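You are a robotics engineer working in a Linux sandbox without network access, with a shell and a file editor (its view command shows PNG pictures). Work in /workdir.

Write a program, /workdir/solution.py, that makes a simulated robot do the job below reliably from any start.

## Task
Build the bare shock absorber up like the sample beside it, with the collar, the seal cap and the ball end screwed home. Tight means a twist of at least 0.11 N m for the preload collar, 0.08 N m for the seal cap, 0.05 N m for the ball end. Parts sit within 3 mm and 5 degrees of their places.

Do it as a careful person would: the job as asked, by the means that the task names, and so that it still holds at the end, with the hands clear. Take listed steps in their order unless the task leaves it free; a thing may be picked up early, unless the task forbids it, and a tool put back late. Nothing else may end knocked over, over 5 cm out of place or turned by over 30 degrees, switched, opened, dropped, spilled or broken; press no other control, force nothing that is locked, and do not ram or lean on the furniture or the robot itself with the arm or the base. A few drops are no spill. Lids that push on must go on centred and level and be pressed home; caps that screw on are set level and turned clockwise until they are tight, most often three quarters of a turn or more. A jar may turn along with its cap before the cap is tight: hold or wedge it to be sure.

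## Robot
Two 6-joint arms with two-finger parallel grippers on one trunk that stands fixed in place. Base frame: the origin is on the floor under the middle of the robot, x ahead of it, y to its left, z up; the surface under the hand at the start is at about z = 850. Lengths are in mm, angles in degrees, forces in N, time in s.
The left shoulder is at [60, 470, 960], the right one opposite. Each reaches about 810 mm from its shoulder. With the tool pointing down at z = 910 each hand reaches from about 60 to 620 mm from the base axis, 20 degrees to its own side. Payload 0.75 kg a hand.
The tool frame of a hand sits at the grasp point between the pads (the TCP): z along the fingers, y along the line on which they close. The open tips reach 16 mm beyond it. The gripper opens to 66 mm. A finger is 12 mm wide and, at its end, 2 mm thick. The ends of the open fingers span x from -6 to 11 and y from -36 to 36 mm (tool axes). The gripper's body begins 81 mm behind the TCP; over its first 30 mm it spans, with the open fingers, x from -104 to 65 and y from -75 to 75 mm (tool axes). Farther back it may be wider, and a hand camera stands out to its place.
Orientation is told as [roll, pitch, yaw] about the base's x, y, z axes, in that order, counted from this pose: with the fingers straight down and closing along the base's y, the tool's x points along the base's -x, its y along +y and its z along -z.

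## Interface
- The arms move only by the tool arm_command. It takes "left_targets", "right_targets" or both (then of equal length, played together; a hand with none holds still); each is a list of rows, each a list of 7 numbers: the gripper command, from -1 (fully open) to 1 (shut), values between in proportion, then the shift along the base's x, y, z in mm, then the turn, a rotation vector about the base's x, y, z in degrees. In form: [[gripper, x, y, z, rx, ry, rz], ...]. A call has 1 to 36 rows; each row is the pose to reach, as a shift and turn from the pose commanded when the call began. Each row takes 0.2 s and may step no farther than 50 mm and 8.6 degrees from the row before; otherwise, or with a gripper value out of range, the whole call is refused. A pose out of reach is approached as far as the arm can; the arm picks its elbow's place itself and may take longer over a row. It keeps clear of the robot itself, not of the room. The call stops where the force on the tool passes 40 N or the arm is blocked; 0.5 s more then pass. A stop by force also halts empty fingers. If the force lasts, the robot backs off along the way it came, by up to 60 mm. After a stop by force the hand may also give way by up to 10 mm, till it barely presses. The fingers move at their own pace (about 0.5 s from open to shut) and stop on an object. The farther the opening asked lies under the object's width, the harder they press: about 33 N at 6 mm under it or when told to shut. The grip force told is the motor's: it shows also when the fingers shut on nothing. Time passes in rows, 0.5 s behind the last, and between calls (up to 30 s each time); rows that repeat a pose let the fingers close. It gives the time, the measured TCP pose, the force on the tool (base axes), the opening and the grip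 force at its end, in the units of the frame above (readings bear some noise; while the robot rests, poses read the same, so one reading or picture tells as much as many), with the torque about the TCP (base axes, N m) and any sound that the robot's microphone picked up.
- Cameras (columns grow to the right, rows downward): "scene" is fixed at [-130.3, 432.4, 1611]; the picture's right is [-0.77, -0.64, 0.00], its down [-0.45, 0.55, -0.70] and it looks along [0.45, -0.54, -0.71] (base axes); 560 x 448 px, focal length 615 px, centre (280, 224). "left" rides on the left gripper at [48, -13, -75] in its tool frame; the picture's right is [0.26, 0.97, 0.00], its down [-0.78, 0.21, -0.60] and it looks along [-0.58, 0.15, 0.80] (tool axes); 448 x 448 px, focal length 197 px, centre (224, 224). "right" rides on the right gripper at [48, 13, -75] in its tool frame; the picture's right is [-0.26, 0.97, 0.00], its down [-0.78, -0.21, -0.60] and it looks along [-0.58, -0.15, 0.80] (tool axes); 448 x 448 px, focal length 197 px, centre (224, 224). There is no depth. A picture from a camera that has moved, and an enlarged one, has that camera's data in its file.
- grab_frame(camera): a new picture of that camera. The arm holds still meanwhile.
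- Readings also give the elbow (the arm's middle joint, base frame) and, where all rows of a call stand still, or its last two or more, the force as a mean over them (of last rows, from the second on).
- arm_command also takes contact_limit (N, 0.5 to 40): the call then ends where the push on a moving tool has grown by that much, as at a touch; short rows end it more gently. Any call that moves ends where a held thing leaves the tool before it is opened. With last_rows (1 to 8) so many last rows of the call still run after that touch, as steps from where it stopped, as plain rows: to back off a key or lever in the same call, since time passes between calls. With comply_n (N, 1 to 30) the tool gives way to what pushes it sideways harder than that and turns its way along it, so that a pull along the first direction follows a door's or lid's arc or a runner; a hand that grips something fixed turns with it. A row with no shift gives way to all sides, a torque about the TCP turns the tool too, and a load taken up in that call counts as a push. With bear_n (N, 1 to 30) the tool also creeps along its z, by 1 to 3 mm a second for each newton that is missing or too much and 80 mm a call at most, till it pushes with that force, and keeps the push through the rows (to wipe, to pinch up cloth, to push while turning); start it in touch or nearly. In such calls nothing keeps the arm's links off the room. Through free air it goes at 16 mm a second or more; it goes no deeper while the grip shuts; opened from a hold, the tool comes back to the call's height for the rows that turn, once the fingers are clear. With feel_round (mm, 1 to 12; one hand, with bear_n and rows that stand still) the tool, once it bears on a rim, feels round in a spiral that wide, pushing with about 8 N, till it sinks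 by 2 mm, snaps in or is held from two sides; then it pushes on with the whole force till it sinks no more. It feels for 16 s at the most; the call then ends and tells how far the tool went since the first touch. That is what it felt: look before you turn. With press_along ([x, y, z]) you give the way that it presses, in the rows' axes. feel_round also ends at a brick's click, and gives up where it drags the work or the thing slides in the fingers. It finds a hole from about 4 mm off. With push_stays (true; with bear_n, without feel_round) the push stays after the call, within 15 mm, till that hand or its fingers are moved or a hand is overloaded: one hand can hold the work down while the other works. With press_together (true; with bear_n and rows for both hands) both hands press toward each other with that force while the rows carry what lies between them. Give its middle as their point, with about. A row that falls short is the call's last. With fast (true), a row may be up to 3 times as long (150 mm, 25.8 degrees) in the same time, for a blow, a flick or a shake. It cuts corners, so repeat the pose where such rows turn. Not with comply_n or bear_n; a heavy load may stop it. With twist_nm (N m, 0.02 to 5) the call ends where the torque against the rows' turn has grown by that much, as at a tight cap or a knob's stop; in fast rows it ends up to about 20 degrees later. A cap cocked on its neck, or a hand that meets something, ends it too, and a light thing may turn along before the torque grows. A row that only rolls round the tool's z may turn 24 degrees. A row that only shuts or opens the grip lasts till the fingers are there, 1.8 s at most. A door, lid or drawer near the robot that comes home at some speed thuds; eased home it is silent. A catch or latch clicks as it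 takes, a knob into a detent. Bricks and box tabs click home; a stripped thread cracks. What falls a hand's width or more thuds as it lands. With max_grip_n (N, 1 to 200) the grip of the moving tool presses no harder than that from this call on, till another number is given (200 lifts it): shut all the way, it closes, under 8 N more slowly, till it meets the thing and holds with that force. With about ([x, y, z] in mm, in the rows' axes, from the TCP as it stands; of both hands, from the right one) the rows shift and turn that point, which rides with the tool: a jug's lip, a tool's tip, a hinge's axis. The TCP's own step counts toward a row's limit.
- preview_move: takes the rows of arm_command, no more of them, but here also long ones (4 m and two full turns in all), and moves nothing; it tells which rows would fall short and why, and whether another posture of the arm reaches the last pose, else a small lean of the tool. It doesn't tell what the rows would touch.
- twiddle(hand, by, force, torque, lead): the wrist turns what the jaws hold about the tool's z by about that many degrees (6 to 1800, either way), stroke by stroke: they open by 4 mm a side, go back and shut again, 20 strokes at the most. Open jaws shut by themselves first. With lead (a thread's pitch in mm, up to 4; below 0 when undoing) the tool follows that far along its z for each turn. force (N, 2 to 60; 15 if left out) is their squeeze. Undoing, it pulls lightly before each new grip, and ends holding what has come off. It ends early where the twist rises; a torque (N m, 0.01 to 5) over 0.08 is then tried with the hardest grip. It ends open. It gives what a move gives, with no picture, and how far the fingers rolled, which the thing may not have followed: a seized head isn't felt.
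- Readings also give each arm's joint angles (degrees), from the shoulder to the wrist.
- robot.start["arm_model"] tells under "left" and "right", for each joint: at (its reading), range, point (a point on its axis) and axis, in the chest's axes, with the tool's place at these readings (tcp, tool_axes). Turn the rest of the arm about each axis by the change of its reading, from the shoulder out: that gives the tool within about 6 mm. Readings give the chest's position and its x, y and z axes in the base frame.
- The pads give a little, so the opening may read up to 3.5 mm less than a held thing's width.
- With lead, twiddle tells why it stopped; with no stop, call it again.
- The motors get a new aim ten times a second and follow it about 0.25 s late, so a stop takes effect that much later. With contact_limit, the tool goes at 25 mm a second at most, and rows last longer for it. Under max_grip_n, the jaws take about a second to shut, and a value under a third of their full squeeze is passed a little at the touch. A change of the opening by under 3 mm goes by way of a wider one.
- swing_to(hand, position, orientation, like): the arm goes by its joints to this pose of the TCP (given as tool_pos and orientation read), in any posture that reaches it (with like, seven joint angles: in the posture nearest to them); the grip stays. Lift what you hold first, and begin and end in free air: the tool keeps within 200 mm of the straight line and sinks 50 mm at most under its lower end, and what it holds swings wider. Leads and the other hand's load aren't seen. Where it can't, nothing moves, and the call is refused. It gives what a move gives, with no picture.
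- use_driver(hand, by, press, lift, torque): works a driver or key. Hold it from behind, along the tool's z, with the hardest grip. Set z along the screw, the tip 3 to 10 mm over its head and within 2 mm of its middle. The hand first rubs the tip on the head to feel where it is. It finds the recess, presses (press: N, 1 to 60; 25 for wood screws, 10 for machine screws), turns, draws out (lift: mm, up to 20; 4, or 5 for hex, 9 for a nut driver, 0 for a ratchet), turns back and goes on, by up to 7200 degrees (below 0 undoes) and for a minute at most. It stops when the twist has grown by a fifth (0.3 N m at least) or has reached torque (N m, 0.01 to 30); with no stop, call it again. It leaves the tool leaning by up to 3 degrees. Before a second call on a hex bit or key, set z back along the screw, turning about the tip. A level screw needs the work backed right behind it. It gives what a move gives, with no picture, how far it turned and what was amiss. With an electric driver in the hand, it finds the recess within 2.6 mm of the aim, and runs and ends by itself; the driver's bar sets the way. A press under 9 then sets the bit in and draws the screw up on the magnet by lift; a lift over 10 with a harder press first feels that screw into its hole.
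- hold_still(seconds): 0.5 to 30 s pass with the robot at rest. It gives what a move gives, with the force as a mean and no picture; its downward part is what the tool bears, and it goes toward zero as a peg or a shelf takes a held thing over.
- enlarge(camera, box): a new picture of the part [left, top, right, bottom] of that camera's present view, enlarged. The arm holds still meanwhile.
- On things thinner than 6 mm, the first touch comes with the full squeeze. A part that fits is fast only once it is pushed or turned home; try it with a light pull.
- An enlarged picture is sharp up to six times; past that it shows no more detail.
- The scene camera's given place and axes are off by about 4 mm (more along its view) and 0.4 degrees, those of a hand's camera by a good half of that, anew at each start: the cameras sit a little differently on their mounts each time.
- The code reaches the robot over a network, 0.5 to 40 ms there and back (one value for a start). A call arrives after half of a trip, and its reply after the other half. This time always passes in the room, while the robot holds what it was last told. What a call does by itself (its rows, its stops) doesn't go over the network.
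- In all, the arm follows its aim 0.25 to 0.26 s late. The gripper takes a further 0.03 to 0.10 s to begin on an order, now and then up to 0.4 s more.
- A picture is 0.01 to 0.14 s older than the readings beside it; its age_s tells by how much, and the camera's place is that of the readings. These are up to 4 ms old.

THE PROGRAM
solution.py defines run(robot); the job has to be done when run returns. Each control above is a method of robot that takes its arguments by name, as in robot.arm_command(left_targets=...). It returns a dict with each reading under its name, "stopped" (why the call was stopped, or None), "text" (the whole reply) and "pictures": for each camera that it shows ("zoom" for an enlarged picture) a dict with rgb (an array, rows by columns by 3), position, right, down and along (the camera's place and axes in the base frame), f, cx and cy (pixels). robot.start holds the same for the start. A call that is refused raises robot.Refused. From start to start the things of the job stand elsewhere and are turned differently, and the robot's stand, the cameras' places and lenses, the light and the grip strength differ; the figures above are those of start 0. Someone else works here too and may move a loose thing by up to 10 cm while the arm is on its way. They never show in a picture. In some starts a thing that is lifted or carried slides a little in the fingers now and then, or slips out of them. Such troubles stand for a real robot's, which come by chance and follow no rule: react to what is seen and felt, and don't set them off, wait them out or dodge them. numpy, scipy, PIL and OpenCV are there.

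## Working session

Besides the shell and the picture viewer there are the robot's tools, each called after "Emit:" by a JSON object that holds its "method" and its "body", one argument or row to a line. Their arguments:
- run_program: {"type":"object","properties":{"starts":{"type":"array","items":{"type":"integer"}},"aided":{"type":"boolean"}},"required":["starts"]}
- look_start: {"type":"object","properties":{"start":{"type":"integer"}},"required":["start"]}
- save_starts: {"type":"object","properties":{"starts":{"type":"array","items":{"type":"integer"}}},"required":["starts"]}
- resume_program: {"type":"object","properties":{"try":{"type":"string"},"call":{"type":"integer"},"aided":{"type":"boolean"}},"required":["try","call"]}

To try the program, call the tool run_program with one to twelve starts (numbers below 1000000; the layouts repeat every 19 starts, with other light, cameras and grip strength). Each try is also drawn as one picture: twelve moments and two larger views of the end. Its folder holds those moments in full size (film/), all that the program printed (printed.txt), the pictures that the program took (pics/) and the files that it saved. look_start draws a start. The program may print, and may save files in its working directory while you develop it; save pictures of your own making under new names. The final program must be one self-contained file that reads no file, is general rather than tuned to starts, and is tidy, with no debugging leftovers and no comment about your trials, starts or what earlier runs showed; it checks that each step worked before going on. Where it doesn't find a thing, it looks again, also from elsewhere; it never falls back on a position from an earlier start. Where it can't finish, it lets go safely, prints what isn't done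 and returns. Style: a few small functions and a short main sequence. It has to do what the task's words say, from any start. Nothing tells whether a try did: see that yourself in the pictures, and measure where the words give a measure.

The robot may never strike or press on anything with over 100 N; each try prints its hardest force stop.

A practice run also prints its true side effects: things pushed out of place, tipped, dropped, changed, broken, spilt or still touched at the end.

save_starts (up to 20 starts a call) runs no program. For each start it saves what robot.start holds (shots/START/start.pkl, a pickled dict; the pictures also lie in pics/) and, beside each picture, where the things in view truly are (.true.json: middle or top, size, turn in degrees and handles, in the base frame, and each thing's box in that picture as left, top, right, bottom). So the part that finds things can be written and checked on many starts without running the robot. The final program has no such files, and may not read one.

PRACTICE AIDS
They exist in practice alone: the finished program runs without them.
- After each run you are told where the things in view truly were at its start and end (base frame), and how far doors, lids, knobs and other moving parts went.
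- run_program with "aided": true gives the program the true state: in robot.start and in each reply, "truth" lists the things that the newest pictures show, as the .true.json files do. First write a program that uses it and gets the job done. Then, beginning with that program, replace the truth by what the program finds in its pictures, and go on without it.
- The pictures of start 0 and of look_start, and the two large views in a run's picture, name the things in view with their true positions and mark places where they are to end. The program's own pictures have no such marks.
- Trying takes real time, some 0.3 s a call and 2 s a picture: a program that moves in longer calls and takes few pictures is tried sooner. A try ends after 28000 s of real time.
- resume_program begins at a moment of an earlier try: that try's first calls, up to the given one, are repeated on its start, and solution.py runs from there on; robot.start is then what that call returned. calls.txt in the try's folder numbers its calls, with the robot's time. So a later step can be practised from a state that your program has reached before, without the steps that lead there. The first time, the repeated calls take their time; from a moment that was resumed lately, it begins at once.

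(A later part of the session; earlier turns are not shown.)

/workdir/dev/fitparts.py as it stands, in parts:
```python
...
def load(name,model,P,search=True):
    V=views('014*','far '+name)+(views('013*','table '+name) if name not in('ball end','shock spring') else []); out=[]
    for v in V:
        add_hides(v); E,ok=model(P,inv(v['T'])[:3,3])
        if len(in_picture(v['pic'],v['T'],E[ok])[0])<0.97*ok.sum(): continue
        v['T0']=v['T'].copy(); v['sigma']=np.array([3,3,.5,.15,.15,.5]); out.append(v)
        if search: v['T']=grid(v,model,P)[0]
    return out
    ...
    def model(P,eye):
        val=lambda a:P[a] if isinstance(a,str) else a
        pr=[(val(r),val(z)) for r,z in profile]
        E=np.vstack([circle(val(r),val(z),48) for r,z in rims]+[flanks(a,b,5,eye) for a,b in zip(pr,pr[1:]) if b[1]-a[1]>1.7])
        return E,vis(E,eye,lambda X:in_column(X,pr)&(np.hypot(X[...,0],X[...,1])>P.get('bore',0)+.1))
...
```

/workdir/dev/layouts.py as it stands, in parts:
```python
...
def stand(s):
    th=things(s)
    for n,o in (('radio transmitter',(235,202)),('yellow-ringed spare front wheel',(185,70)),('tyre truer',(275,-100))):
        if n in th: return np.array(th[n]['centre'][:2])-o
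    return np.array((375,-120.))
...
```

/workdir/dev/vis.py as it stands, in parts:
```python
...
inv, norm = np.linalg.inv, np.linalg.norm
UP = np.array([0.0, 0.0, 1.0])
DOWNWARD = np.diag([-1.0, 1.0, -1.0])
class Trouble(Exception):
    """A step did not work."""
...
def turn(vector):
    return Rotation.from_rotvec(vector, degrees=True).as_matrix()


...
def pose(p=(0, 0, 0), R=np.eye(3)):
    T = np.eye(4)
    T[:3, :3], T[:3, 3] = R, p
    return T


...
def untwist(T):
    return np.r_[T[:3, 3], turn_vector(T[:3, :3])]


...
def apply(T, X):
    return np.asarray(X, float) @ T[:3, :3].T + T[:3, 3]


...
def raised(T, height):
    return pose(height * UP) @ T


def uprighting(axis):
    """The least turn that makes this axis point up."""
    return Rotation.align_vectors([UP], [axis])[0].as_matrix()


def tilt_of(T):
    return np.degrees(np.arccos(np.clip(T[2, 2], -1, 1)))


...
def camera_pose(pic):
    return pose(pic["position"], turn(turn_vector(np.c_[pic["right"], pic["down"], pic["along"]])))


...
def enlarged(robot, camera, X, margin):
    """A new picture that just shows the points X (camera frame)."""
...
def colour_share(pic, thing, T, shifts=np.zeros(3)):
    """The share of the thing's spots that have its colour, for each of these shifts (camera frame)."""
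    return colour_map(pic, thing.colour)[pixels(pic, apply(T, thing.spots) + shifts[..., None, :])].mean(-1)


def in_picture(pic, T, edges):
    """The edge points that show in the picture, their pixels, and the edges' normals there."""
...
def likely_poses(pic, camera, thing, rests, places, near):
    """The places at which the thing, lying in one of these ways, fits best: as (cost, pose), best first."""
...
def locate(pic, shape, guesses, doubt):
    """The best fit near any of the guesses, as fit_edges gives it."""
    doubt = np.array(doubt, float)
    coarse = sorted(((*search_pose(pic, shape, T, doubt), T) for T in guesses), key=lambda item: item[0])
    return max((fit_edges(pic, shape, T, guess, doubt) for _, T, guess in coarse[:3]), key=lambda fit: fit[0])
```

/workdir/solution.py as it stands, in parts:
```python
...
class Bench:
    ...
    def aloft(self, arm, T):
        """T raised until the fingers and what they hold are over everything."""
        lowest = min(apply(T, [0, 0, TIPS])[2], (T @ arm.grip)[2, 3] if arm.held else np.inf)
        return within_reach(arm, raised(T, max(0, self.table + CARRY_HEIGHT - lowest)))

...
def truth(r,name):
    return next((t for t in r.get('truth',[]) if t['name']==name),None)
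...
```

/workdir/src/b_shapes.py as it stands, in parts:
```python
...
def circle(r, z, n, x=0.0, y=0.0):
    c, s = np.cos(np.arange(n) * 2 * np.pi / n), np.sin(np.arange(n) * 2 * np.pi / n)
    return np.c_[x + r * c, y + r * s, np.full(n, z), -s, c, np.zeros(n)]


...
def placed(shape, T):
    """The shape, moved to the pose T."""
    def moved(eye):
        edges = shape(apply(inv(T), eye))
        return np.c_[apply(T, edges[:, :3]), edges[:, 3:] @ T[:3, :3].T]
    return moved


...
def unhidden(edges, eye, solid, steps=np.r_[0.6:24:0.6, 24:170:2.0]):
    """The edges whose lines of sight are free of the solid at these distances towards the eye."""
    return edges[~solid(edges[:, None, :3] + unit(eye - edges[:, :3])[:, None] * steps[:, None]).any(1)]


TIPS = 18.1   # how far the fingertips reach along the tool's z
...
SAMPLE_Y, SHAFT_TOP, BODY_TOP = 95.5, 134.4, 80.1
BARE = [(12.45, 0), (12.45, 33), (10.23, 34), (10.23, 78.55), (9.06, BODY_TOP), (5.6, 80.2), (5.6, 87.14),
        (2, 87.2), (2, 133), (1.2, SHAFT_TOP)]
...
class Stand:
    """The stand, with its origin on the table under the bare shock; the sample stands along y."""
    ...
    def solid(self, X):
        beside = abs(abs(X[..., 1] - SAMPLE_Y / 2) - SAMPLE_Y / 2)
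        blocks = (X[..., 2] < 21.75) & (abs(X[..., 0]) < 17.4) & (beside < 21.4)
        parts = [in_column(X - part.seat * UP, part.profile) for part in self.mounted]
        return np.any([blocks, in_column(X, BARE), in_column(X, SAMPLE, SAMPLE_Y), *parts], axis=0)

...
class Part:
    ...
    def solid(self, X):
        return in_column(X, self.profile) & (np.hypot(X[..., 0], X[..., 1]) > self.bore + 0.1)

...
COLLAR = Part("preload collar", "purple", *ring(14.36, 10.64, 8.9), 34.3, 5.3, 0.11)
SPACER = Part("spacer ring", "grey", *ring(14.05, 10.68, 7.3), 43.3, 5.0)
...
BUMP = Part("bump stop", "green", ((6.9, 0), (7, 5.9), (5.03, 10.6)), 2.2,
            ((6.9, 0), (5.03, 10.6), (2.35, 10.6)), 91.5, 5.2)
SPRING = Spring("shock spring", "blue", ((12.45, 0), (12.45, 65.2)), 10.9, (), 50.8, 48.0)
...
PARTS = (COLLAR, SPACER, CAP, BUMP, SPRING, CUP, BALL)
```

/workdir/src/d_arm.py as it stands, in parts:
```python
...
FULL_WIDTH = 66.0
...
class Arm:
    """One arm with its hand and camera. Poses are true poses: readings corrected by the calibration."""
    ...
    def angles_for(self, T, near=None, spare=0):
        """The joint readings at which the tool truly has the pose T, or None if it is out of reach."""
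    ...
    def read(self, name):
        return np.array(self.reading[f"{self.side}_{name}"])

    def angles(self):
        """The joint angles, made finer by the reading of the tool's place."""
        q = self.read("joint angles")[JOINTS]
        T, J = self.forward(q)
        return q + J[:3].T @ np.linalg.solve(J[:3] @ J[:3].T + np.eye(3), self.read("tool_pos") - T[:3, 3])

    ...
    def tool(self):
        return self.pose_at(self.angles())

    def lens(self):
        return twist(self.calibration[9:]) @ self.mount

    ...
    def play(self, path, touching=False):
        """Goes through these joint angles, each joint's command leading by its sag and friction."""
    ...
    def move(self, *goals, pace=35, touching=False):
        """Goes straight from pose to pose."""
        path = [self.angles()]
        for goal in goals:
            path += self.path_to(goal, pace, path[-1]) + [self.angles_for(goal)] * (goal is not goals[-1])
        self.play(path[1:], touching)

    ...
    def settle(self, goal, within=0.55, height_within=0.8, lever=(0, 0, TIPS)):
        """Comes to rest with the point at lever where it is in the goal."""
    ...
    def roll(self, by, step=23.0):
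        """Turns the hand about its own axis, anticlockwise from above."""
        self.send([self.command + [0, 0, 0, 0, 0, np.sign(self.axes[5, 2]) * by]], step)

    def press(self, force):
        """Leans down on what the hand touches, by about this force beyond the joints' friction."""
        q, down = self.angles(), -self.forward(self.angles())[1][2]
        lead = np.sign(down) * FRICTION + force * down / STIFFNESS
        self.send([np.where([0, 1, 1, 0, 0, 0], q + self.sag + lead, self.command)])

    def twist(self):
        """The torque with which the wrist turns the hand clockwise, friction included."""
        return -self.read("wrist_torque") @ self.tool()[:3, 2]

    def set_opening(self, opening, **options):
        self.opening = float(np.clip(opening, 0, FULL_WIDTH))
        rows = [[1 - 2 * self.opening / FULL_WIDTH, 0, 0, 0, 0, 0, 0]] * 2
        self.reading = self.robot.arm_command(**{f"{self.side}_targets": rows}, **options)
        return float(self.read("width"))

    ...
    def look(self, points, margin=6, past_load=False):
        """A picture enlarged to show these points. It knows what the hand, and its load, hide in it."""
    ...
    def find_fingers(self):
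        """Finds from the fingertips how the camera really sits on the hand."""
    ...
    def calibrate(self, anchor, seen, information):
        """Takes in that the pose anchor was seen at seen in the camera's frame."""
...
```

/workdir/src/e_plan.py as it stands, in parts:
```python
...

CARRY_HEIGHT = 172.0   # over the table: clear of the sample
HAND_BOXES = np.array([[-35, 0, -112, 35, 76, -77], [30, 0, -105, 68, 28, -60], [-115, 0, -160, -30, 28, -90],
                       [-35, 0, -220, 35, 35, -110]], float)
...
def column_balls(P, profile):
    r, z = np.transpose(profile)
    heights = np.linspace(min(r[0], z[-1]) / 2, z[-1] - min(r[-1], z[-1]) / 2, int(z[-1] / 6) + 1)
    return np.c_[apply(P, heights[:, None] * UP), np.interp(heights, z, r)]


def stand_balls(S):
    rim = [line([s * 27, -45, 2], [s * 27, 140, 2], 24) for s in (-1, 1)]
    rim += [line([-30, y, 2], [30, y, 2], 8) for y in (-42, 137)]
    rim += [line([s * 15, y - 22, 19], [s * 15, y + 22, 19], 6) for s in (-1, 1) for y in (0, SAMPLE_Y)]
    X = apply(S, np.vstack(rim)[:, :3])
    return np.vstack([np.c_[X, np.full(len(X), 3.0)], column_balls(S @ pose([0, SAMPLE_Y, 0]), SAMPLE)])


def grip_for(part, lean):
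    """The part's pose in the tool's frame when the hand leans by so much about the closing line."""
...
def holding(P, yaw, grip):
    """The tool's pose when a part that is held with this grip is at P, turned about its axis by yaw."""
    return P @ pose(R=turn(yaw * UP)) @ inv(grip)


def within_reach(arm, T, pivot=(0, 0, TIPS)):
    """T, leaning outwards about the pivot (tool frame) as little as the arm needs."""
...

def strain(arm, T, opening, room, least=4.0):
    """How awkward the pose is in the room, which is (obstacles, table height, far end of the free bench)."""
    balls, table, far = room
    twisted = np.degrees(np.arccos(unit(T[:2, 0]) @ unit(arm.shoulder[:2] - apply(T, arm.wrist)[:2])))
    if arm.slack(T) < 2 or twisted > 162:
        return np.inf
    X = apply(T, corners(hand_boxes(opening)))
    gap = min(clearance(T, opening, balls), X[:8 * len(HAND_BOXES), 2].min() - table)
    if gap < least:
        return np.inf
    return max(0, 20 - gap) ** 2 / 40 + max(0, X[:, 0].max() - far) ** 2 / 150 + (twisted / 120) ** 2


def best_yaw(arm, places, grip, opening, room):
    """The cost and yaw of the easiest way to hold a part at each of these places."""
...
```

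```bash
cd /workdir && cat > src/f_bench.py <<'EOF'
# ---------------------------------------------------------------- the bench

class Bench:
    """What is known of the bench: where the stand and the loose parts are, and what is mounted."""

    def __init__(self, robot):
        self.robot = robot
        self.arms = [Arm(robot, "left"), Arm(robot, "right")]
        self.stand, self.model, self.loose = None, Stand(), {}
        self.far = 0.0   # the bench is known to be free up to this x

    def nearest_arm(self, point):
        return min(self.arms, key=lambda arm: norm(arm.shoulder - point) + 60 * (not arm.sightings))

    def room(self, part, mounting=False):
        """The obstacles to the hand while it takes this part from the table, or mounts it."""
        balls = [stand_balls(self.stand)] + [column_balls(P, p.profile) for p, P in self.loose.items() if p is not part]
        if mounting:   # the shaft goes between the fingers, up to the palm
            balls.append(column_balls(self.stand, BARE)[-8:] - [0, 0, 0, 9])
        else:
            balls.append(column_balls(self.stand, BARE))
            balls += [column_balls(raised(self.stand, p.seat), p.profile) for p in self.model.mounted]
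        return np.vstack(balls), self.far

    def travel(self, arm, T):
        """Brings the hand over T by way of the carrying height, with the other arm out of the way."""
        for other in self.arms:
            if other is not arm and not other.parked:
                self.park(other)
        arm.parked = False
        arm.move(aloft(arm, arm.tool()), aloft(arm, T))

    def park(self, arm):
        arm.move(aloft(arm, arm.tool()), pose(arm.shoulder + [220, 0, 200], DOWNWARD))
        arm.parked = True


EOF
python3 - <<'EOF'
s=open('/workdir/src/e_plan.py').read()
s=s.replace('''CARRY_HEIGHT = 172.0   # over the table: clear of the sample
''','''TABLE = 850.0
CARRY_HEIGHT = 172.0   # over the table: clear of the sample
''')
s=s.replace('''def strain(arm''','''def aloft(arm, T):
    """T raised until the fingers and what they hold are over everything."""
    lowest = min(apply(T, [0, 0, TIPS])[2], (T @ arm.grip)[2, 3] if arm.held else np.inf)
    return within_reach(arm, raised(T, max(0, TABLE + CARRY_HEIGHT - lowest)))


def bearing(arm, point):
    return np.degrees(np.arctan2(*(point - arm.shoulder)[1::-1]))


def lookout(arm, target, height, swing=0):
    """A pose in which the fingers point at the target from this far."""
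    T = pose(target + (height + TIPS) * UP, turn((bearing(arm, target) / 2 + swing) * UP) @ DOWNWARD)
    return within_reach(arm, T, (0, 0, height + TIPS))


def strain(arm''')
s=s.replace("which is (obstacles, table height, far end of the free bench)","which is (obstacles, far end of the free bench)").replace("balls, table, far = room","balls, far = room").replace(".min() - table)",".min() - TABLE)")
open('/workdir/src/e_plan.py','w').write(s)
EOF
cat > src/g_see.py <<'EOF'
# ---------------------------------------------------------------- finding the stand and the parts

STAND_BOX = [[-32, -47, 0], [32, -47, 0], [-32, 142, 0], [32, 142, 0], [0, 0, 140], [0, SAMPLE_Y, 150]]


def grid(centre, half_x, half_y, step):
    return centre + np.mgrid[-half_x:half_x:step, -half_y:half_y:step, 0:1].reshape(3, -1).T


def spun(angles):
    return [pose(R=turn(angle * UP)) for angle in angles]


def level(T, z):
    return pose([T[0, 3], T[1, 3], z], uprighting(T[:3, 2]) @ T[:3, :3])


def cameras_on_table(bench):
    """Names one camera after the other that may show the stand, and takes it there."""
    for arm in bench.arms:
        bench.park(arm)
    yield "scene"
    for share in (0.2, 0.6):
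        for arm in bench.arms:
            bench.travel(arm, lookout(arm, np.array([340, share * arm.shoulder[1], TABLE]), 280))
            yield arm.side


def find_stand(bench):
    places = grid(np.array([400, 0, TABLE]), 250, 500, 2.5)
    for name in cameras_on_table(bench):
        pic = bench.robot.grab_frame(camera=name)["pictures"][name]
        camera = camera_pose(pic)
        for _, S in likely_poses(pic, camera, bench.model, spun(range(0, 360, 5)), places, 3.0)[:4]:
            close_up = enlarged(bench.robot, name, apply(inv(camera) @ S, STAND_BOX), 12)
            share, T, _ = locate(close_up, bench.model.shape, [inv(camera) @ S], (5, 5, 2, 0.7, 0.7, 3))
            if share > 0.5:
                bench.stand = level(camera @ T, TABLE)
                return
    raise Trouble("no camera shows the stand")


def sight_stand(bench, arm):
    """Looks at the stand, and corrects the arm's calibration by it."""
    top, pic = pose(SHAFT_TOP * UP), arm.look(apply(bench.stand, STAND_BOX), 12, past_load=True)
    guess = inv(arm.camera()) @ bench.stand @ top
    for doubt in (4, 10, 18, 28)[0 if arm.sightings else 2:]:
        share, T, information = locate(pic, placed(bench.model.shape, inv(top)), [guess], [doubt] * 3 + [doubt / 5] * 3)
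        if share > 0.5:
            return arm.calibrate(bench.stand @ top, T, information)
    raise Trouble(f"the {arm.side} camera does not show the stand")


def prepare(bench, arm):
    """Calibrates an arm before its first use."""
    for y, height, swing in ((50, 250, 0), (0, CARRY_HEIGHT, -50), (60, CARRY_HEIGHT, 60))[len(arm.sightings):]:
        bench.travel(arm, lookout(arm, apply(bench.stand, [-15, y, 0]), height, swing))
        if not arm.sightings:
            arm.find_fingers()
        sight_stand(bench, arm)


def see_part(arm, part, P, doubt, shape=None, spins=(0,)):
    """The pose near P in which a close look shows the part, or None."""
    outline = np.vstack([circle(part.radius + 2 * doubt[0], z, 8) for z in (-doubt[2], part.height + doubt[2])])
    pic, camera = arm.look(apply(P, outline[:, :3])), arm.camera()
    share, T, _ = locate(pic, shape or part.shape, [inv(camera) @ P @ spin for spin in spun(spins)], doubt)
    return camera @ T if share > 0.6 and colour_share(pic, part, T) > 0.3 else None


def see_loose(arm, part, P, doubt):
    P = see_part(arm, part, P, (doubt, doubt, 0.4, 0.2, 0.2, 180 / len(part.spins) / 2 if part.spins[1:] else 0.1))
    return None if P is None else level(P, TABLE)


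def see_held(arm):
    """Measures how the part sits between the fingers."""
    for doubt in ((1, 0.7, 0.4, 0.2, 0.6, 0.1), (3, 1, 3, 1.5, 6, 0.1)):
        P = see_part(arm, arm.held, arm.tool() @ arm.grip @ arm.spin, doubt)
        if P is not None:
            arm.grip = inv(arm.tool()) @ P @ inv(arm.spin)
            return
    raise Trouble(f"the {arm.held.name} does not show between the fingers")


def scan(bench, arm, centre, parts):
    """Looks for these parts on the table round the centre. Notes, and gives, those that it finds."""
    pic, places = arm.look(centre + circle(120, 0, 8)[:, :3]), grid(centre, 170, 170, 1.0)
    x, y, _ = apply(inv(bench.stand), places).T
    places, found = places[(abs(x) > 32) | (abs(y - SAMPLE_Y / 2) > 95)], []
    for part in parts:
        for cost, P in likely_poses(pic, arm.camera(), part, spun(part.spins), places, 2.5)[:2]:
            if cost < 0.6 and (P := see_loose(arm, part, P, 2)) is not None:
                bench.loose[part], bench.far = P, max(bench.far, P[0, 3] + 25)
                found.append(part)
                break
    return found


def search(bench, parts):
    """Looks over the table, from one place after the other, until these parts are found."""
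    tiles = [(10, y, 0) for y in (-60, 150, -260, 330)]
    tiles += [(x, y, swing) for x, swing in ((-70, 40), (100, -40)) for y in (40, -140, 220, -320, 400)]
    for x, y, swing in tiles:
        missing, centre = [part for part in parts if part not in bench.loose], apply(bench.stand, [x, y, 0])
        if not missing:
            return
        arm = bench.nearest_arm(centre)
        prepare(bench, arm)
        bench.travel(arm, lookout(arm, centre, 255, swing))
        scan(bench, arm, centre, missing)


def gap_to_seat(bench, part):
    """How far over its seat the part sits on the shock, or None if it is not on it."""
    arm = bench.nearest_arm(bench.stand[:3, 3])
    prepare(bench, arm)
    arm.opening = FULL_WIDTH if arm.parked else arm.opening
    bench.travel(arm, lookout(arm, apply(bench.stand, [-60, 0, 0]), CARRY_HEIGHT))
    arm.set_opening(FULL_WIDTH)
    sight_stand(bench, arm)
    P = raised(bench.stand, part.seat + (1.5 if part.tight else 0))

    def shape(eye):
        return unhidden(part.shape(eye), eye, lambda X: bench.model.solid(X + (P[2, 3] - TABLE) * UP))
    seen = see_part(arm, part, P, (0.2, 0.2, 2, 0.5, 0.5, 180 / len(part.spins) / 2 if part.spins[1:] else 0.1), shape, part.spins)
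    return None if seen is None else seen[2, 3] - TABLE - part.seat


EOF
cat > src/h_job.py <<'EOF'
# ---------------------------------------------------------------- taking parts and putting them on

LEANS = (0, 8, -8, 16, -16, 24, -24, 32, -32)
THREAD = 3.0   # how far a screwed part goes down its thread


def gate_for(part):
    """The height at which the part has to be well aimed on its way down."""
    return {COLLAR: BODY_TOP + 2.5, SPACER: BODY_TOP + 2.5, SPRING: BUMP.seat + 2.5}.get(part, SHAFT_TOP + 2.5)


def mounting_yaw(bench, arm, part, grip):
    places = [raised(bench.stand, z) for z in (gate_for(part) + 2, part.seat + THREAD)]
    return best_yaw(arm, places, grip, 2 * part.radius + 9, bench.room(part, mounting=True))


def choose_grasp(bench, part):
    """The arm, yaw and grip to take the part with, and whether to mount it from that grasp."""
    options, room, P = [], bench.room(part), pose(bench.loose[part][:3, 3])
    for arm in bench.arms:
        for lean in LEANS:
            grip = grip_for(part, lean)
            cost, yaw = best_yaw(arm, [P], grip, 2 * part.radius + 16, room)
            if cost < np.inf:
                cost += (lean / 8) ** 2 + 3 * (not arm.sightings)
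                options += [(cost + mounting_yaw(bench, arm, part, grip)[0], arm, yaw, grip, True),
                            (cost + 14, arm, yaw, grip, False)]
    if not options:
        raise Trouble(f"no hand gets at the {part.name}")
    return min(options, key=lambda option: option[0])[1:]


def approach(bench, part):
    """Brings a hand over the part, and follows if the part has been moved. Gives the grasp."""
    for _ in range(4):
        before = {p: P[:3, 3] for p, P in bench.loose.items()}
        arm, yaw, grip, direct = choose_grasp(bench, part)
        prepare(bench, arm)
        arm.opening = 2 * part.radius + 16
        bench.travel(arm, holding(pose(before[part]), yaw, grip))
        if part not in scan(bench, arm, before[part], list(before)):
            break
        if all(norm(bench.loose[p][:3, 3] - place) < 12 for p, place in before.items()):
            return arm, yaw, grip, direct
    del bench.loose[part]
    raise Trouble(f"the {part.name} is no longer where it was")


def take(bench, part):
    arm, yaw, grip, direct = approach(bench, part)
    P = bench.loose[part]
    arm.move(within_reach(arm, raised(holding(pose(P[:3, 3]), yaw, grip), part.height - part.hold + 25)))
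    P = see_loose(arm, part, P, 3)
    if P is None:
        raise Trouble(f"the {part.name} does not show under the hand")
    T = holding(pose(P[:3, 3]), yaw, grip)
    arm.move(raised(T, 6), pace=12)
    arm.settle(T, 0.8, 0.7)
    width = arm.set_opening(0, max_grip_n=200)
    if not 2 * part.radius - 5 < width < 2 * part.radius + 2:
        arm.set_opening(2 * part.radius + 16)
        raise Trouble(f"the fingers missed the {part.name}")
    aligned = pose(P[:3, 3], turn(yaw * UP))
    arm.held, arm.grip, arm.spin = part, inv(arm.tool()) @ aligned, inv(aligned) @ P
    arm.grip[1, 3] = 0
    del bench.loose[part]
    if not direct:
        put_down(bench, arm, part)


def put_down(bench, arm, part):
    """Sets the held part on a free spot near the stand, from where it is easily taken."""
    options, room = [], bench.room(part)
    builder = min(bench.arms, key=lambda a: norm(a.shoulder - bench.stand[:3, 3]))
    for place in apply(bench.stand, grid(np.array([0, 70, 0]), 90, 240, 45)):
        if (norm(room[0][:, :2] - place[:2], axis=1) - room[0][:, 3]).min() > part.radius + 30:
            cost, yaw = best_yaw(arm, [pose(place)], arm.grip, 2 * part.radius + 12, room)
            again = best_yaw(builder, [pose(place)], grip_for(part, 0), 2 * part.radius + 16, room)[0]
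            options.append((cost + 2 * min(again, 20) + norm(place - arm.tool()[:3, 3]) / 100, yaw, place))
    _, yaw, place = min(options, key=lambda option: option[0])
    T = holding(pose(place), yaw, arm.grip)
    bench.travel(arm, T)
    arm.move(raised(T, 8))
    arm.settle(raised(T, 3), 2, 1.5)
    arm.move(raised(T, -0.5), pace=2, touching=True)
    arm.set_opening(2 * part.radius + 12)
    arm.held, bench.loose[part] = None, pose(place, turn(yaw * UP)) @ arm.spin


def put_on(bench, arm, part):
    """Lowers the held part over the shaft and lets go of it in its place."""
    cost, yaw = mounting_yaw(bench, arm, part, arm.grip)
    if cost == np.inf:
        return put_down(bench, arm, part)

    def at(z):
        return within_reach(arm, holding(raised(bench.stand, z), yaw, arm.grip), arm.grip[:3, 3])

    def height():
        return (arm.tool() @ arm.grip)[2, 3] - TABLE
    gate, low = gate_for(part), part.seat + 0.5 + (THREAD if part.tight else 0)
    bench.travel(arm, at(SHAFT_TOP))
    sight_stand(bench, arm)
    see_held(arm)
    arm.move(*[at(z) for z in sorted({SHAFT_TOP + 7.5, gate + 5}, reverse=True)], pace=12)
    see_held(arm)
    arm.settle(at(gate), lever=arm.grip[:3, 3])
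    arm.move(at(max(gate - 16, low - 4)), pace=2, touching=True)
    if height() > gate - 6:
        raise Trouble(f"the {part.name} does not go on")
    if height() > low + 6:
        arm.move(at(low + 4), pace=6, touching=True)
    arm.move(at(low - 2), pace=2, touching=True)
    arm.set_opening(2 * part.radius + 9)
    arm.held = None


def feel_for_load(arm):
    """Notices when the fingers have lost their part."""
    if arm.held and arm.set_opening(0) < 2 * arm.held.radius - 6:
        arm.held = None


def mount(bench, part):
    """Does whatever comes next for this part, until it is seen on the shock."""
    for _ in range(20):
        holder = next((arm for arm in bench.arms if arm.held), None)
        try:
            if holder:
                put_on(bench, holder, part)
            elif part in bench.loose:
                take(bench, part)
            elif gap_to_seat(bench, part) is not None:
                return
            else:
                search(bench, [part])
                if part not in bench.loose:
                    break
        except Trouble as trouble:
            print(f"Trying again: {trouble}.")
            for arm in bench.arms:
                feel_for_load(arm)
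    raise Trouble(f"the {part.name} could not be put on")


# ---------------------------------------------------------------- screwing

LOWEST_GRIP = 37.4   # with a part lower than this, the palm would meet the shaft


def stroke_plan(bench, part):
    """The arm that turns the part with the least lean, that lean, and the yaws from and to which it can."""
    P, room = raised(bench.stand, part.seat + THREAD), bench.room(part, mounting=True)
    for lean in range(0, 30, 3):
        for arm in sorted(bench.arms, key=lambda arm: arm.parked):
            grip, runs = grip_for(part, lean), [[]]
            for yaw in bearing(arm, P[:3, 3]) + np.arange(155, -160, -5):
                if strain(arm, holding(P, yaw, grip), 2 * part.radius + 9, room, 2.0) < np.inf:
                    runs[-1].append(yaw)
                else:
                    runs.append([])
            longest = max(runs, key=len)
            if len(longest) > 16:
                return arm, lean, longest[0], longest[-1]
    raise Trouble(f"no hand can turn the {part.name}")


def screw(bench, part):
    """Turns the part clockwise, stroke by stroke, until two fresh grips in a row have felt it tight."""
    arm, lean, first, last = stroke_plan(bench, part)
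    grip, wide, z = grip_for(part, lean), 2 * part.radius + 9, part.seat + THREAD
    twists, turned, proofs = [], 0, 0

    def at(yaw):
        return holding(raised(bench.stand, max(z, LOWEST_GRIP)), yaw, grip)

    def turn_hand(a, b):
        if lean == 0:
            return arm.roll(b - a)
        arm.play([arm.angles_for(at(yaw)) for yaw in np.linspace(a, b, int(abs(b - a) / 7) + 2)[1:]], touching=True)
    prepare(bench, arm)
    arm.opening = wide
    bench.travel(arm, at(first))
    sight_stand(bench, arm)
    arm.move(within_reach(arm, raised(at(first), part.height + 4)), pace=15)
    arm.settle(within_reach(arm, raised(at(first), part.height + 2)), 1.5, 2)
    while proofs < 2:
        if turned > 2200:
            raise Trouble(f"the {part.name} does not get tight")
        arm.settle(at(first), 0.8, 0.7)
        width, yaw = arm.set_opening(0, max_grip_n=22), first
        if lean == 0:
            arm.press(1.5)
        while yaw > last + 5:
            step = min(6 if proofs else 22, yaw - last)
            turn_hand(yaw, yaw - step)
            yaw, turned = yaw - step, turned + step
            twists.append(arm.twist())
            stroke_log(arm, part, turned, twists)
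            if len(twists) > 5 and twists[-1] - np.median(twists) > part.tight + 0.035:
                proofs += 1
                break
            if first - yaw > 40:
                proofs = 0
            if abs(arm.read("width") - width) > 1.5:
                break
        arm.set_opening(wide)
        z = part.seat + max(0, THREAD - turned / 360)
        if proofs < 2:
            turn_hand(yaw, first)


def run(robot):
    bench, done = Bench(robot), []
    try:
        find_stand(bench)
        search(bench, PARTS)
        for part in PARTS:
            mount(bench, part)
            if part.tight:
                screw(bench, part)
                gap = gap_to_seat(bench, part)
            bench.model.mounted.append(part)
    except Trouble as trouble:
        print(f"Stopped: {trouble}.")
    for arm in bench.arms:
        bench.park(arm)
EOF
cat > src/z_dev.py <<'EOF'


# ======== development hooks
import pickle, time, functools, traceback
np.set_printoptions(precision=2, suppress=True, linewidth=250)
class D: robot=None; bench=None; n=0; clock=0; truth={}; tag=''; fit=None; t0=time.time(); save=True; arm=None
def say(*a):
    with open('log.txt','a') as f: print(f'{D.clock:6.1f}',*a,file=f)
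def draw(pic, T, shape):
    im = pic['rgb'].copy()
    for u, v in in_picture(pic, T, shape(inv(T)[:3, 3]))[1]: im[int(v):int(v)+2, int(u)] = (0,255,0)
    return im
class Spy:
    def __init__(s,robot): s.r=robot; s.start=robot.start; s.calls=0; s.note(robot.start)
    def note(s,r):
        D.clock=r.get('clock',D.clock)
        for t in r.get('truth',[]): D.truth[t['name']]=dict(t,at=D.clock)
    def __getattr__(s,name):
        def call(**k):
            r=getattr(s.r,name)(**k); s.note(r); s.calls+=1
            extra=[l for l in r['text'].split('\n') if l.strip() and not l.startswith(('left_','right_','clock','chest','left joints','right joints'))]
            if r.get('stopped') or (extra and name=='arm_command'): say('   call',s.calls,name,'stopped:',r.get('stopped'),extra)
            return r
        return call
def tr(part):
    t=D.truth.get(part.name)
    return f"true {t['centre']} yaw {t['yaw']} tilt {t['tilt']} age {D.clock-t['at']:.0f}" if t else ''
def state(arm):
    O=D.bench.stand[:3,3] if D.bench.stand is not None else 0
    return f"{arm.side[0]} tips {(arm.tool()@[0,0,TIPS,1])[:3]-O} tilt {180-tilt_of(arm.tool()):.1f} F {arm.read('force').round()} w {arm.read('width')} g {arm.read('grip_force')}"+(f" part {(arm.tool()@arm.grip)[:3,3]-O}" if arm.held else '')
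def wrap(name,before=None,after=None,owner=None):
    f=getattr(owner,name) if owner else globals()[name]
    @functools.wraps(f)
    def g(*a,**k):
        if before: before(*a,**k)
        try: r=f(*a,**k)
        except Trouble as e: say('TROUBLE in',name,':',e); raise
        if after: after(r,*a,**k)
        return r
    setattr(owner,name,g) if owner else globals().__setitem__(name,g)
def after_locate(r,pic,shape,guesses,doubt):
    share,T,H=r; D.fit=(pic,T,share); D.n+=1
    say(f' [{D.n}] {D.tag} share {share:.2f} off',untwist(inv(guesses[0])@T),'doubt',np.array(doubt))
    cv2.imwrite(f't{D.n:03d}.jpg',draw(pic,T,shape)[:,:,::-1],[cv2.IMWRITE_JPEG_QUALITY,85])
    if D.save:
        arm=D.arm; more=dict(side=arm.side,lens=arm.lens(),tool=arm.tool(),width=float(arm.read('width')),grip=arm.grip,spin=arm.spin,held=arm.held and arm.held.name) if arm else {}
        pickle.dump(dict(tag=D.tag,T=T,share=share,guesses=guesses,doubt=doubt,stand=D.bench.stand,mounted=[p.name for p in D.bench.model.mounted],truth=dict(D.truth),pic={k:pic[k] for k in('rgb','position','right','down','along','f','cx','cy')},**more),open(f't{D.n:03d}.pkl','wb'))
wrap('locate',after=after_locate)
def tag(t): D.tag=t
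wrap('look',before=lambda arm,*a,**k:setattr(D,'arm',arm),owner=Arm)
wrap('find_fingers',before=lambda arm:tag('fingers'),owner=Arm)
wrap('find_stand',before=lambda b:tag('scene'),after=lambda r,b:say('STAND',untwist(b.stand)))
wrap('sight_stand',before=lambda b,arm:tag('stand'))
wrap('prepare',after=lambda r,b,arm:len(arm.sightings)==3 and say('cal',arm.side,arm.calibration))
wrap('see_loose',before=lambda arm,part,P,doubt:tag(('far ' if doubt<2.5 else 'table ')+part.name))
wrap('see_held',before=lambda arm:tag('held '+arm.held.name),after=lambda r,arm:say('    grip',arm.grip[:3,3],arm.grip[:3,2]*57.3,state(arm)))
wrap('see_part',after=lambda r,arm,part,*a,**k:say('    colour %.2f'%colour_share(D.fit[0],part,D.fit[1]),'NO' if r is None else 'ok',(arm.camera()@D.fit[1])[:3,3],'spin %.0f'%untwist(arm.camera()@D.fit[1])[5],tr(part)))
wrap('gap_to_seat',before=lambda b,part:say('INSPECT',part.name),after=lambda r,b,part:say('GAP',part.name,r and round(r,1),tr(part)))
_sp=see_part
def see_part(arm,part,P,doubt,shape=None,*a,**k):
    if shape: tag('mounted '+part.name)
    return _sp(arm,part,P,doubt,shape,*a,**k)
def after_likely(r,pic,camera,thing,*a):
    if r: say('   likely',getattr(thing,'name','stand'),[(round(float(c),2),P[:2,3].round().tolist()) for c,P in r[:2]])
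wrap('likely_poses',after=after_likely)
wrap('scan',before=lambda b,arm,c,parts:say('SCAN',arm.side,c.round()))
wrap('choose_grasp',after=lambda r,b,part:say('GRASP',part.name,r[0].side,'yaw',r[1],'lean %.0f'%np.degrees(np.arcsin(r[2][0,2])),'direct',r[3]))
wrap('take',before=lambda b,part:say('TAKE',part.name,'call',b.robot.calls))
wrap('put_on',before=lambda b,arm,part:say('PUT ON',part.name,'call',b.robot.calls))
wrap('put_down',before=lambda b,arm,part:say('PUT DOWN',part.name))
wrap('screw',before=lambda b,part:say('SCREW',part.name,'call',b.robot.calls))
wrap('stroke_plan',after=lambda r,b,part:say('STROKES',r[0].side,np.array(r[1:])))
wrap('set_opening',after=lambda r,arm,o,**k:say('  open %.0f'%o,state(arm)),owner=Arm)
wrap('move',after=lambda r,arm,*g,**k:k.get('touching') and say('  touch to %.1f'%((g[-1]@arm.grip)[2,3]-TABLE),state(arm)),owner=Arm)
wrap('settle',after=lambda r,arm,goal,*a,**k:say('  settled',apply(goal,k.get('lever',(0,0,TIPS)))-apply(arm.tool(),k.get('lever',(0,0,TIPS)))),owner=Arm)
def stroke_log(arm,part,turned,twists):
    t=D.truth.get(part.name,{})
    say(f'   turned {turned:.0f} tw {twists[-1]:.2f} med {np.median(twists):.2f} lag6 {abs((arm.command-arm.angles())[5]):.1f}',state(arm),t.get('yaw'),t.get('centre'),t.get('tilt'))
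_Bench=Bench
class Bench(_Bench):
    def __init__(s,robot): super().__init__(robot); D.bench=s
_run=run
def run(robot):
    try: _run(Spy(robot))
    except Exception: say(traceback.format_exc()); print(traceback.format_exc()[-600:])
    say('END',[p.name for p in D.bench.model.mounted],'real %.0f'%(time.time()-D.t0))
EOF
./mk.sh && cat > dev/test_stand.py <<'EOF'
import sys,pickle,time; sys.path.insert(0,'/workdir'); sys.path.insert(0,'/workdir/dev')
from vis import *; import layouts
np.set_printoptions(precision=2,suppress=True,linewidth=200)
for s in range(int(sys.argv[1]),int(sys.argv[2])):
    st=pickle.load(open(f'/workdir/shots/{s}/start.pkl','rb')); pic=st['pictures']['scene']; t0=time.time()
    f=likely_poses(pic,camera_pose(pic),Stand(),spun(range(0,360,5)),grid(np.array([400,0,850.]),250,500,2.5),3.)
    true=layouts.stand(s%19)
    print(s,true,[(round(float(c),2),untwist(P)[[0,1,5]].round().tolist()) for c,P in f[:4]],'%.1fs'%(time.time()-t0))
EOF
cat src/a_geometry.py src/b_shapes.py src/c_vision.py src/d_arm.py src/e_plan.py src/f_bench.py src/g_see.py src/h_job.py > dev/vis.py; cd dev; (python3 test_stand.py 0 6 &  python3 test_stand.py 6 12; wait)
```

```text
0 [325.  30.] [(0.32, [332.0, 35.0, 0.0]), (0.44, [332.0, 35.0, 5.0]), (0.54, [328.0, 35.0, -5.0]), (0.64, [342.0, 38.0, 10.0])] 9.6s
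1 [325. 130.] [(0.29, [330.0, 128.0, 0.0]), (0.62, [330.0, 128.0, -5.0]), (0.65, [322.0, 312.0, -175.0]), (0.66, [348.0, 125.0, 10.0])] 8.0s
2 [325. 130.] [(0.31, [332.0, 140.0, 0.0]), (0.52, [335.0, 142.0, 5.0]), (0.53, [330.0, 140.0, -5.0]), (0.64, [318.0, 142.0, -10.0])] 8.5s
3 [325. 130.] [(0.36, [330.0, 135.0, 0.0]), (0.49, [328.0, 135.0, -5.0]), (0.52, [338.0, 135.0, 5.0]), (0.59, [345.0, 322.0, 170.0])] 6.1s
4 [325. 130.] [(0.33, [320.0, 138.0, 0.0]), (0.53, [320.0, 135.0, -5.0]), (0.56, [320.0, 135.0, 5.0]), (0.67, [350.0, 140.0, 15.0])] 12.0s
5 [425.  30.] [(0.29, [425.0, 32.0, 0.0]), (0.38, [425.0, 30.0, 0.0]), (0.54, [425.0, 32.0, -5.0]), (0.62, [430.0, 32.0, 5.0])] 30.5s
6 [325. 130.] [(0.37, [310.0, 132.0, 0.0]), (0.58, [302.0, 135.0, -5.0]), (0.58, [310.0, 132.0, 5.0]), (0.59, [548.0, -45.0, 10.0])] 12.6s
7 [ 375. -120.] [(0.34, [368.0, -120.0, 0.0]), (0.55, [365.0, -118.0, -5.0]), (0.61, [368.0, -122.0, 5.0]), (0.68, [570.0, -122.0, 170.0])] 14.2s
8 [325.  30.] [(0.29, [330.0, 30.0, 0.0]), (0.53, [332.0, 32.0, 5.0]), (0.58, [322.0, 32.0, -5.0]), (0.67, [350.0, 30.0, 10.0])] 6.8s
9 [375.  80.] [(0.35, [368.0, 85.0, 0.0]), (0.51, [365.0, 85.0, -5.0]), (0.58, [368.0, 82.0, 5.0]), (0.64, [350.0, 85.0, -10.0])] 17.3s
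10 [375.  80.] [(0.37, [390.0, 75.0, 0.0]), (0.57, [390.0, 75.0, 5.0]), (0.59, [378.0, 75.0, -5.0]), (0.63, [420.0, 82.0, 20.0])] 15.1s
11 [325.  30.] [(0.37, [325.0, 32.0, 0.0]), (0.51, [325.0, 32.0, -5.0]), (0.59, [552.0, -350.0, 0.0]), (0.6, [328.0, 32.0, 5.0])] 11.3s
```

Emit:
{"method": "run_program", "body": {
  "starts": [96,100,102,110],
  "aided": true
}}

```text
start 96: the program ran to its end; ended at 454 s after 232 calls; force stops 0; side effects: none; picture: runs/015_start96/film.png
truly, at the start (base frame, mm): bump stop middle [261.0, -11.0, 855.0], turned 86.0 degrees; spacer ring middle [408.0, 206.0, 854.0], turned -52.0 degrees; shock spring middle [387.0, 80.0, 882.0], turned -138.0 degrees; spring cup middle [405.0, 414.0, 856.0], turned 103.0 degrees; preload collar middle [446.0, 13.0, 854.0], turned 142.0 degrees; seal cap middle [267.0, 276.0, 856.0], turned -91.0 degrees; ball end middle [311.0, 53.0, 864.0], turned -110.0 degrees; steering wheel middle [516.0, 306.0, 1002.0], turned to 0.0 degrees (shut 0.0, open 35.0); steering trim knob middle [557.0, 318.0, 1043.0], turned to -0.0 degrees (shut -90.0, open 90.0); transmitter power switch middle [557.0, 367.0, 1042.0], slid to 0.0 (shut 0.0, open 8.0); truing lever middle [576.0, 53.0, 1005.0], turned to -0.0 degrees (shut 0.0, open 28.0); yellow-ringed spare front wheel middle [510.0, 200.0, 867.0], turned -90.0 degrees; radio transmitter middle [560.0, 332.0, 966.0], turned -90.0 degrees; truer switch middle [544.0, 104.0, 890.0], slid to 0.0 (shut 0.0, open 12.0); truer arbor middle [583.0, 30.0, 920.0], turned to -0.0 degrees (shut 0.0, open 360.0); sanding block middle [540.0, -165.0, 865.0], turned 0.0 degrees
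truly, at the end (base frame, mm): bump stop middle [261.0, -11.0, 855.0], turned 86.0 degrees; spacer ring middle [408.0, 206.0, 854.0], turned -52.0 degrees; shock spring middle [387.0, 80.0, 882.0], turned -138.0 degrees; spring cup middle [405.0, 414.0, 856.0], turned 103.0 degrees; preload collar middle [325.0, 130.0, 892.0], turned -177.0 degrees; seal cap middle [267.0, 276.0, 856.0], turned -91.0 degrees; ball end middle [311.0, 53.0, 864.0], turned -110.0 degrees; transmitter power switch middle [557.0, 367.0, 1042.0], slid to 0.0 (shut 0.0, open 8.0); steering wheel middle [516.0, 306.0, 1002.0], turned to 0.0 degrees (shut 0.0, open 35.0); steering trim knob middle [557.0, 318.0, 1043.0], turned to -0.0 degrees (shut -90.0, open 90.0); radio transmitter middle [560.0, 332.0, 966.0], turned -90.0 degrees; charging lead plug middle [515.0, 627.0, 853.0], turned 0.0 degrees; red charging lead middle [573.0, 535.0, 853.0]; black charging lead middle [576.0, 542.0, 854.0]
truly, parts that move: steering wheel turns from 0 (shut) to 35 (open) degrees: 0 at the start, 0 to 0 on the way, 0 at the end; steering trim knob turns from -90 (shut) to 90 (open) degrees: -0 at the start, -0 to -0 on the way, -0 at the end; transmitter power switch slides from 0 (shut) to 8 (open) mm: 0 at the start, 0 to 0 on the way, 0 at the end; truing lever turns from 0 (shut) to 28 (open) degrees: -0 at the start, -0 to -0 on the way, -0 at the end; truer switch slides from 0 (shut) to 12 (open) mm: 0 at the start, 0 to 0 on the way, 0 at the end; truer arbor turns from 0 (shut) to 360 (open) degrees: -0 at the start, -0 to -0 on the way, -0 at the end; throttle trigger turns from 0 (shut) to 24 (open) degrees: -0 at the start, -0 to -0 on the way, -0 at the end
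Trying again: the preload collar is no longer where it was.
Trying again: the preload collar is no longer where it was.
Trying again: the preload collar is no longer where it was.
Trying again: the preload collar is no longer where it was.
Trying again: the preload collar is no longer where it was.
Trying again: the preload collar is no longer where it was.
Trying again: the preload collar is no longer where it was.
Trying again: the preload collar is no longer where it was.
Stopped: the preload collar could not be put on.

start 100: the program ran to its end; ended at 308 s after 161 calls; force stops 0; side effects: none; picture: runs/015_start100/film.png
truly, at the start (base frame, mm): bump stop middle [370.0, 137.0, 855.0], turned 58.0 degrees; spacer ring middle [515.0, 176.0, 854.0], turned -62.0 degrees; shock spring middle [461.0, -78.0, 882.0], turned -45.0 degrees; spring cup middle [358.0, 342.0, 856.0], turned 78.0 degrees; preload collar middle [553.0, 18.0, 854.0], turned 127.0 degrees; seal cap middle [505.0, 222.0, 856.0], turned -178.0 degrees; ball end middle [349.0, 15.0, 864.0], turned -39.0 degrees; steering wheel middle [616.0, 206.0, 1002.0], turned to 0.0 degrees (shut 0.0, open 35.0); steering trim knob middle [657.0, 218.0, 1043.0], turned to -0.0 degrees (shut -90.0, open 90.0); transmitter power switch middle [657.0, 267.0, 1042.0], slid to 0.0 (shut 0.0, open 8.0); yellow-ringed spare front wheel middle [610.0, 100.0, 867.0], turned -90.0 degrees; truing lever middle [675.0, -47.0, 1005.0], turned to -0.0 degrees (shut 0.0, open 28.0); radio transmitter middle [660.0, 232.0, 966.0], turned -90.0 degrees
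truly, at the end (base frame, mm): bump stop middle [370.0, 137.0, 855.0], turned 58.0 degrees; spacer ring middle [515.0, 176.0, 854.0], turned -62.0 degrees; shock spring middle [461.0, -78.0, 882.0], turned -45.0 degrees; spring cup middle [358.0, 342.0, 856.0], turned 78.0 degrees; preload collar middle [425.0, 30.0, 892.0], turned 155.0 degrees; seal cap middle [505.0, 222.0, 856.0], turned -178.0 degrees; ball end middle [349.0, 15.0, 864.0], turned -39.0 degrees; transmitter power switch middle [657.0, 267.0, 1042.0], slid to 0.0 (shut 0.0, open 8.0)
truly, parts that move: steering wheel turns from 0 (shut) to 35 (open) degrees: 0 at the start, 0 to 0 on the way, 0 at the end; steering trim knob turns from -90 (shut) to 90 (open) degrees: -0 at the start, -0 to -0 on the way, -0 at the end; transmitter power switch slides from 0 (shut) to 8 (open) mm: 0 at the start, 0 to 0 on the way, 0 at the end; truing lever turns from 0 (shut) to 28 (open) degrees: -0 at the start, -0 to -0 on the way, -0 at the end; truer switch slides from 0 (shut) to 12 (open) mm: 0 at the start, 0 to 0 on the way, 0 at the end; truer arbor turns from 0 (shut) to 360 (open) degrees: -0 at the start, -0 to -0 on the way, -0 at the end; throttle trigger turns from 0 (shut) to 24 (open) degrees: -0 at the start, -0 to -0 on the way, -0 at the end; pack C connector turns from 0 (shut) to 40 (open) degrees: -0 at the start, -0 to -0 on the way, -0 at the end
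Trying again: the preload collar does not show under the hand.
Trying again: the preload collar is no longer where it was.
Trying again: the preload collar is no longer where it was.
Trying again: the preload collar is no longer where it was.
Stopped: the preload collar could not be put on.

start 102: the program ran to its end; ended at 367 s after 210 calls; force stops 0; side effects: none; picture: runs/015_start102/film.png
truly, at the start (base frame, mm): bump stop middle [468.0, -220.0, 855.0], turned -133.0 degrees; spacer ring middle [360.0, 100.0, 854.0], turned -63.0 degrees; shock spring middle [431.0, -125.0, 882.0], turned -87.0 degrees; spring cup middle [398.0, 155.0, 856.0], turned 29.0 degrees; preload collar middle [477.0, -111.0, 854.0], turned -180.0 degrees; seal cap middle [447.0, -52.0, 856.0], turned 46.0 degrees; ball end middle [315.0, -40.0, 864.0], turned 161.0 degrees; pack C connector middle [556.0, 489.0, 879.0], turned to -0.0 degrees (shut 0.0, open 40.0); battery pack middle [556.0, 503.0, 869.0], turned -90.0 degrees; pack D connector middle [656.0, 489.0, 879.0], turned to -0.0 degrees (shut 0.0, open 40.0); battery pack middle [656.0, 503.0, 869.0], turned -90.0 degrees; truing lever middle [626.0, -197.0, 1005.0], turned to -0.0 degrees (shut 0.0, open 28.0); black charging lead middle [626.0, 292.0, 854.0]; red charging lead middle [623.0, 285.0, 853.0]; truer switch middle [594.0, -146.0, 890.0], slid to 0.0 (shut 0.0, open 12.0); truer arbor middle [633.0, -220.0, 920.0], turned to -0.0 degrees (shut 0.0, open 360.0)
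truly, at the end (base frame, mm): bump stop middle [468.0, -220.0, 855.0], turned -133.0 degrees; spacer ring middle [360.0, 100.0, 854.0], turned -63.0 degrees; shock spring middle [431.0, -125.0, 882.0], turned -87.0 degrees; spring cup middle [398.0, 155.0, 856.0], turned 29.0 degrees; preload collar middle [477.0, -111.0, 854.0], turned -180.0 degrees; seal cap middle [447.0, -52.0, 856.0], turned 46.0 degrees; ball end middle [315.0, -40.0, 864.0], turned 161.0 degrees; pack C connector middle [556.0, 489.0, 879.0], turned to -0.0 degrees (shut 0.0, open 40.0); battery pack middle [556.0, 503.0, 869.0], turned -90.0 degrees; sanding block middle [590.0, -415.0, 865.0], turned 0.0 degrees
truly, parts that move: pack C connector turns from 0 (shut) to 40 (open) degrees: -0 at the start, -0 to -0 on the way, -0 at the end; pack D connector turns from 0 (shut) to 40 (open) degrees: -0 at the start, -0 to -0 on the way, -0 at the end; truing lever turns from 0 (shut) to 28 (open) degrees: -0 at the start, -0 to -0 on the way, -0 at the end; truer switch slides from 0 (shut) to 12 (open) mm: 0 at the start, 0 to 0 on the way, 0 at the end; truer arbor turns from 0 (shut) to 360 (open) degrees: -0 at the start, -0 to -0 on the way, -0 at the end; steering wheel turns from 0 (shut) to 35 (open) degrees: 0 at the start, 0 to 0 on the way, 0 at the end; steering trim knob turns from -90 (shut) to 90 (open) degrees: -0 at the start, -0 to -0 on the way, -0 at the end; transmitter power switch slides from 0 (shut) to 8 (open) mm: 0 at the start, 0 to 0 on the way, 0 at the end
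Trying again: the preload collar is no longer where it was.
Trying again: the preload collar is no longer where it was.
Trying again: the preload collar is no longer where it was.
Trying again: the preload collar is no longer where it was.
Trying again: the preload collar is no longer where it was.
Trying again: the preload collar is no longer where it was.
Trying again: the preload collar is no longer where it was.
Trying again: the preload collar is no longer where it was.
Trying again: the preload collar is no longer where it was.
Trying again: the preload collar is no longer where it was.
Stopped: the preload collar could not be put on.

start 110: the program ran to its end; ended at 245 s after 131 calls; force stops 0; side effects: none; picture: runs/015_start110/film.png
truly, at the start (base frame, mm): bump stop middle [298.0, -103.0, 855.0], turned 63.0 degrees; spacer ring middle [251.0, -198.0, 854.0], turned 88.0 degrees; shock spring middle [397.0, -178.0, 882.0], turned -12.0 degrees; spring cup middle [390.0, -250.0, 856.0], turned 83.0 degrees; preload collar middle [385.0, -333.0, 854.0], turned 157.0 degrees; seal cap middle [327.0, -352.0, 856.0], turned 68.0 degrees; ball end middle [252.0, -325.0, 864.0], turned -86.0 degrees; truing lever middle [575.0, -347.0, 1005.0], turned to -0.0 degrees (shut 0.0, open 28.0); truer arbor middle [583.0, -370.0, 920.0], turned to -0.0 degrees (shut 0.0, open 360.0); truer switch middle [544.0, -296.0, 890.0], slid to 0.0 (shut 0.0, open 12.0); steering wheel middle [515.0, -94.0, 1002.0], turned to 0.0 degrees (shut 0.0, open 35.0); pack C connector middle [506.0, 339.0, 879.0], turned to -0.0 degrees (shut 0.0, open 40.0); steering trim knob middle [557.0, -82.0, 1043.0], turned to -0.0 degrees (shut -90.0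, open 90.0); battery pack middle [507.0, 353.0, 869.0], turned -90.0 degrees; yellow-ringed spare front wheel middle [510.0, -200.0, 867.0], turned -90.0 degrees; hex driver middle [439.0, 717.0, 859.0], turned 1.0 degrees
truly, at the end (base frame, mm): bump stop middle [298.0, -103.0, 855.0], turned 63.0 degrees; spacer ring middle [251.0, -198.0, 854.0], turned 88.0 degrees; shock spring middle [397.0, -178.0, 882.0], turned -12.0 degrees; spring cup middle [390.0, -250.0, 856.0], turned 83.0 degrees; preload collar middle [325.0, -270.0, 892.0], turned 45.0 degrees; seal cap middle [327.0, -352.0, 856.0], turned 68.0 degrees; ball end middle [252.0, -325.0, 864.0], turned -86.0 degrees; truing lever middle [575.0, -347.0, 1005.0], turned to -0.0 degrees (shut 0.0, open 28.0); pack C connector middle [506.0, 339.0, 879.0], turned to -0.0 degrees (shut 0.0, open 40.0); battery pack middle [507.0, 353.0, 869.0], turned -90.0 degrees; truer arbor middle [583.0, -370.0, 920.0], turned to -0.0 degrees (shut 0.0, open 360.0); sanding block middle [540.0, -565.0, 865.0], turned 0.0 degrees; hex driver middle [439.0, 717.0, 859.0], turned 1.0 degrees; pliers handle middle [239.0, 742.0, 858.0], turned to 0.0 degrees (shut 0.0, open 32.0); truer switch middle [544.0, -296.0, 890.0], slid to 0.0 (shut 0.0, open 12.0); pliers middle [246.0, 773.0, 857.0], turned -153.0 degrees
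truly, parts that move: truing lever turns from 0 (shut) to 28 (open) degrees: -0 at the start, -0 to -0 on the way, -0 at the end; truer arbor turns from 0 (shut) to 360 (open) degrees: -0 at the start, -0 to -0 on the way, -0 at the end; truer switch slides from 0 (shut) to 12 (open) mm: 0 at the start, 0 to 0 on the way, 0 at the end; steering wheel turns from 0 (shut) to 35 (open) degrees: 0 at the start, 0 to 0 on the way, 0 at the end; pack C connector turns from 0 (shut) to 40 (open) degrees: -0 at the start, -0 to -0 on the way, -0 at the end; steering trim knob turns from -90 (shut) to 90 (open) degrees: -0 at the start, -0 to -0 on the way, -0 at the end; pliers handle turns from 0 (shut) to 32 (open) degrees: 0 at the start, 0 to 0 on the way, 0 at the end; transmitter power switch slides from 0 (shut) to 8 (open) mm: 0 at the start, 0 to 0 on the way, 0 at the end
Stopped: the preload collar could not be put on.
```

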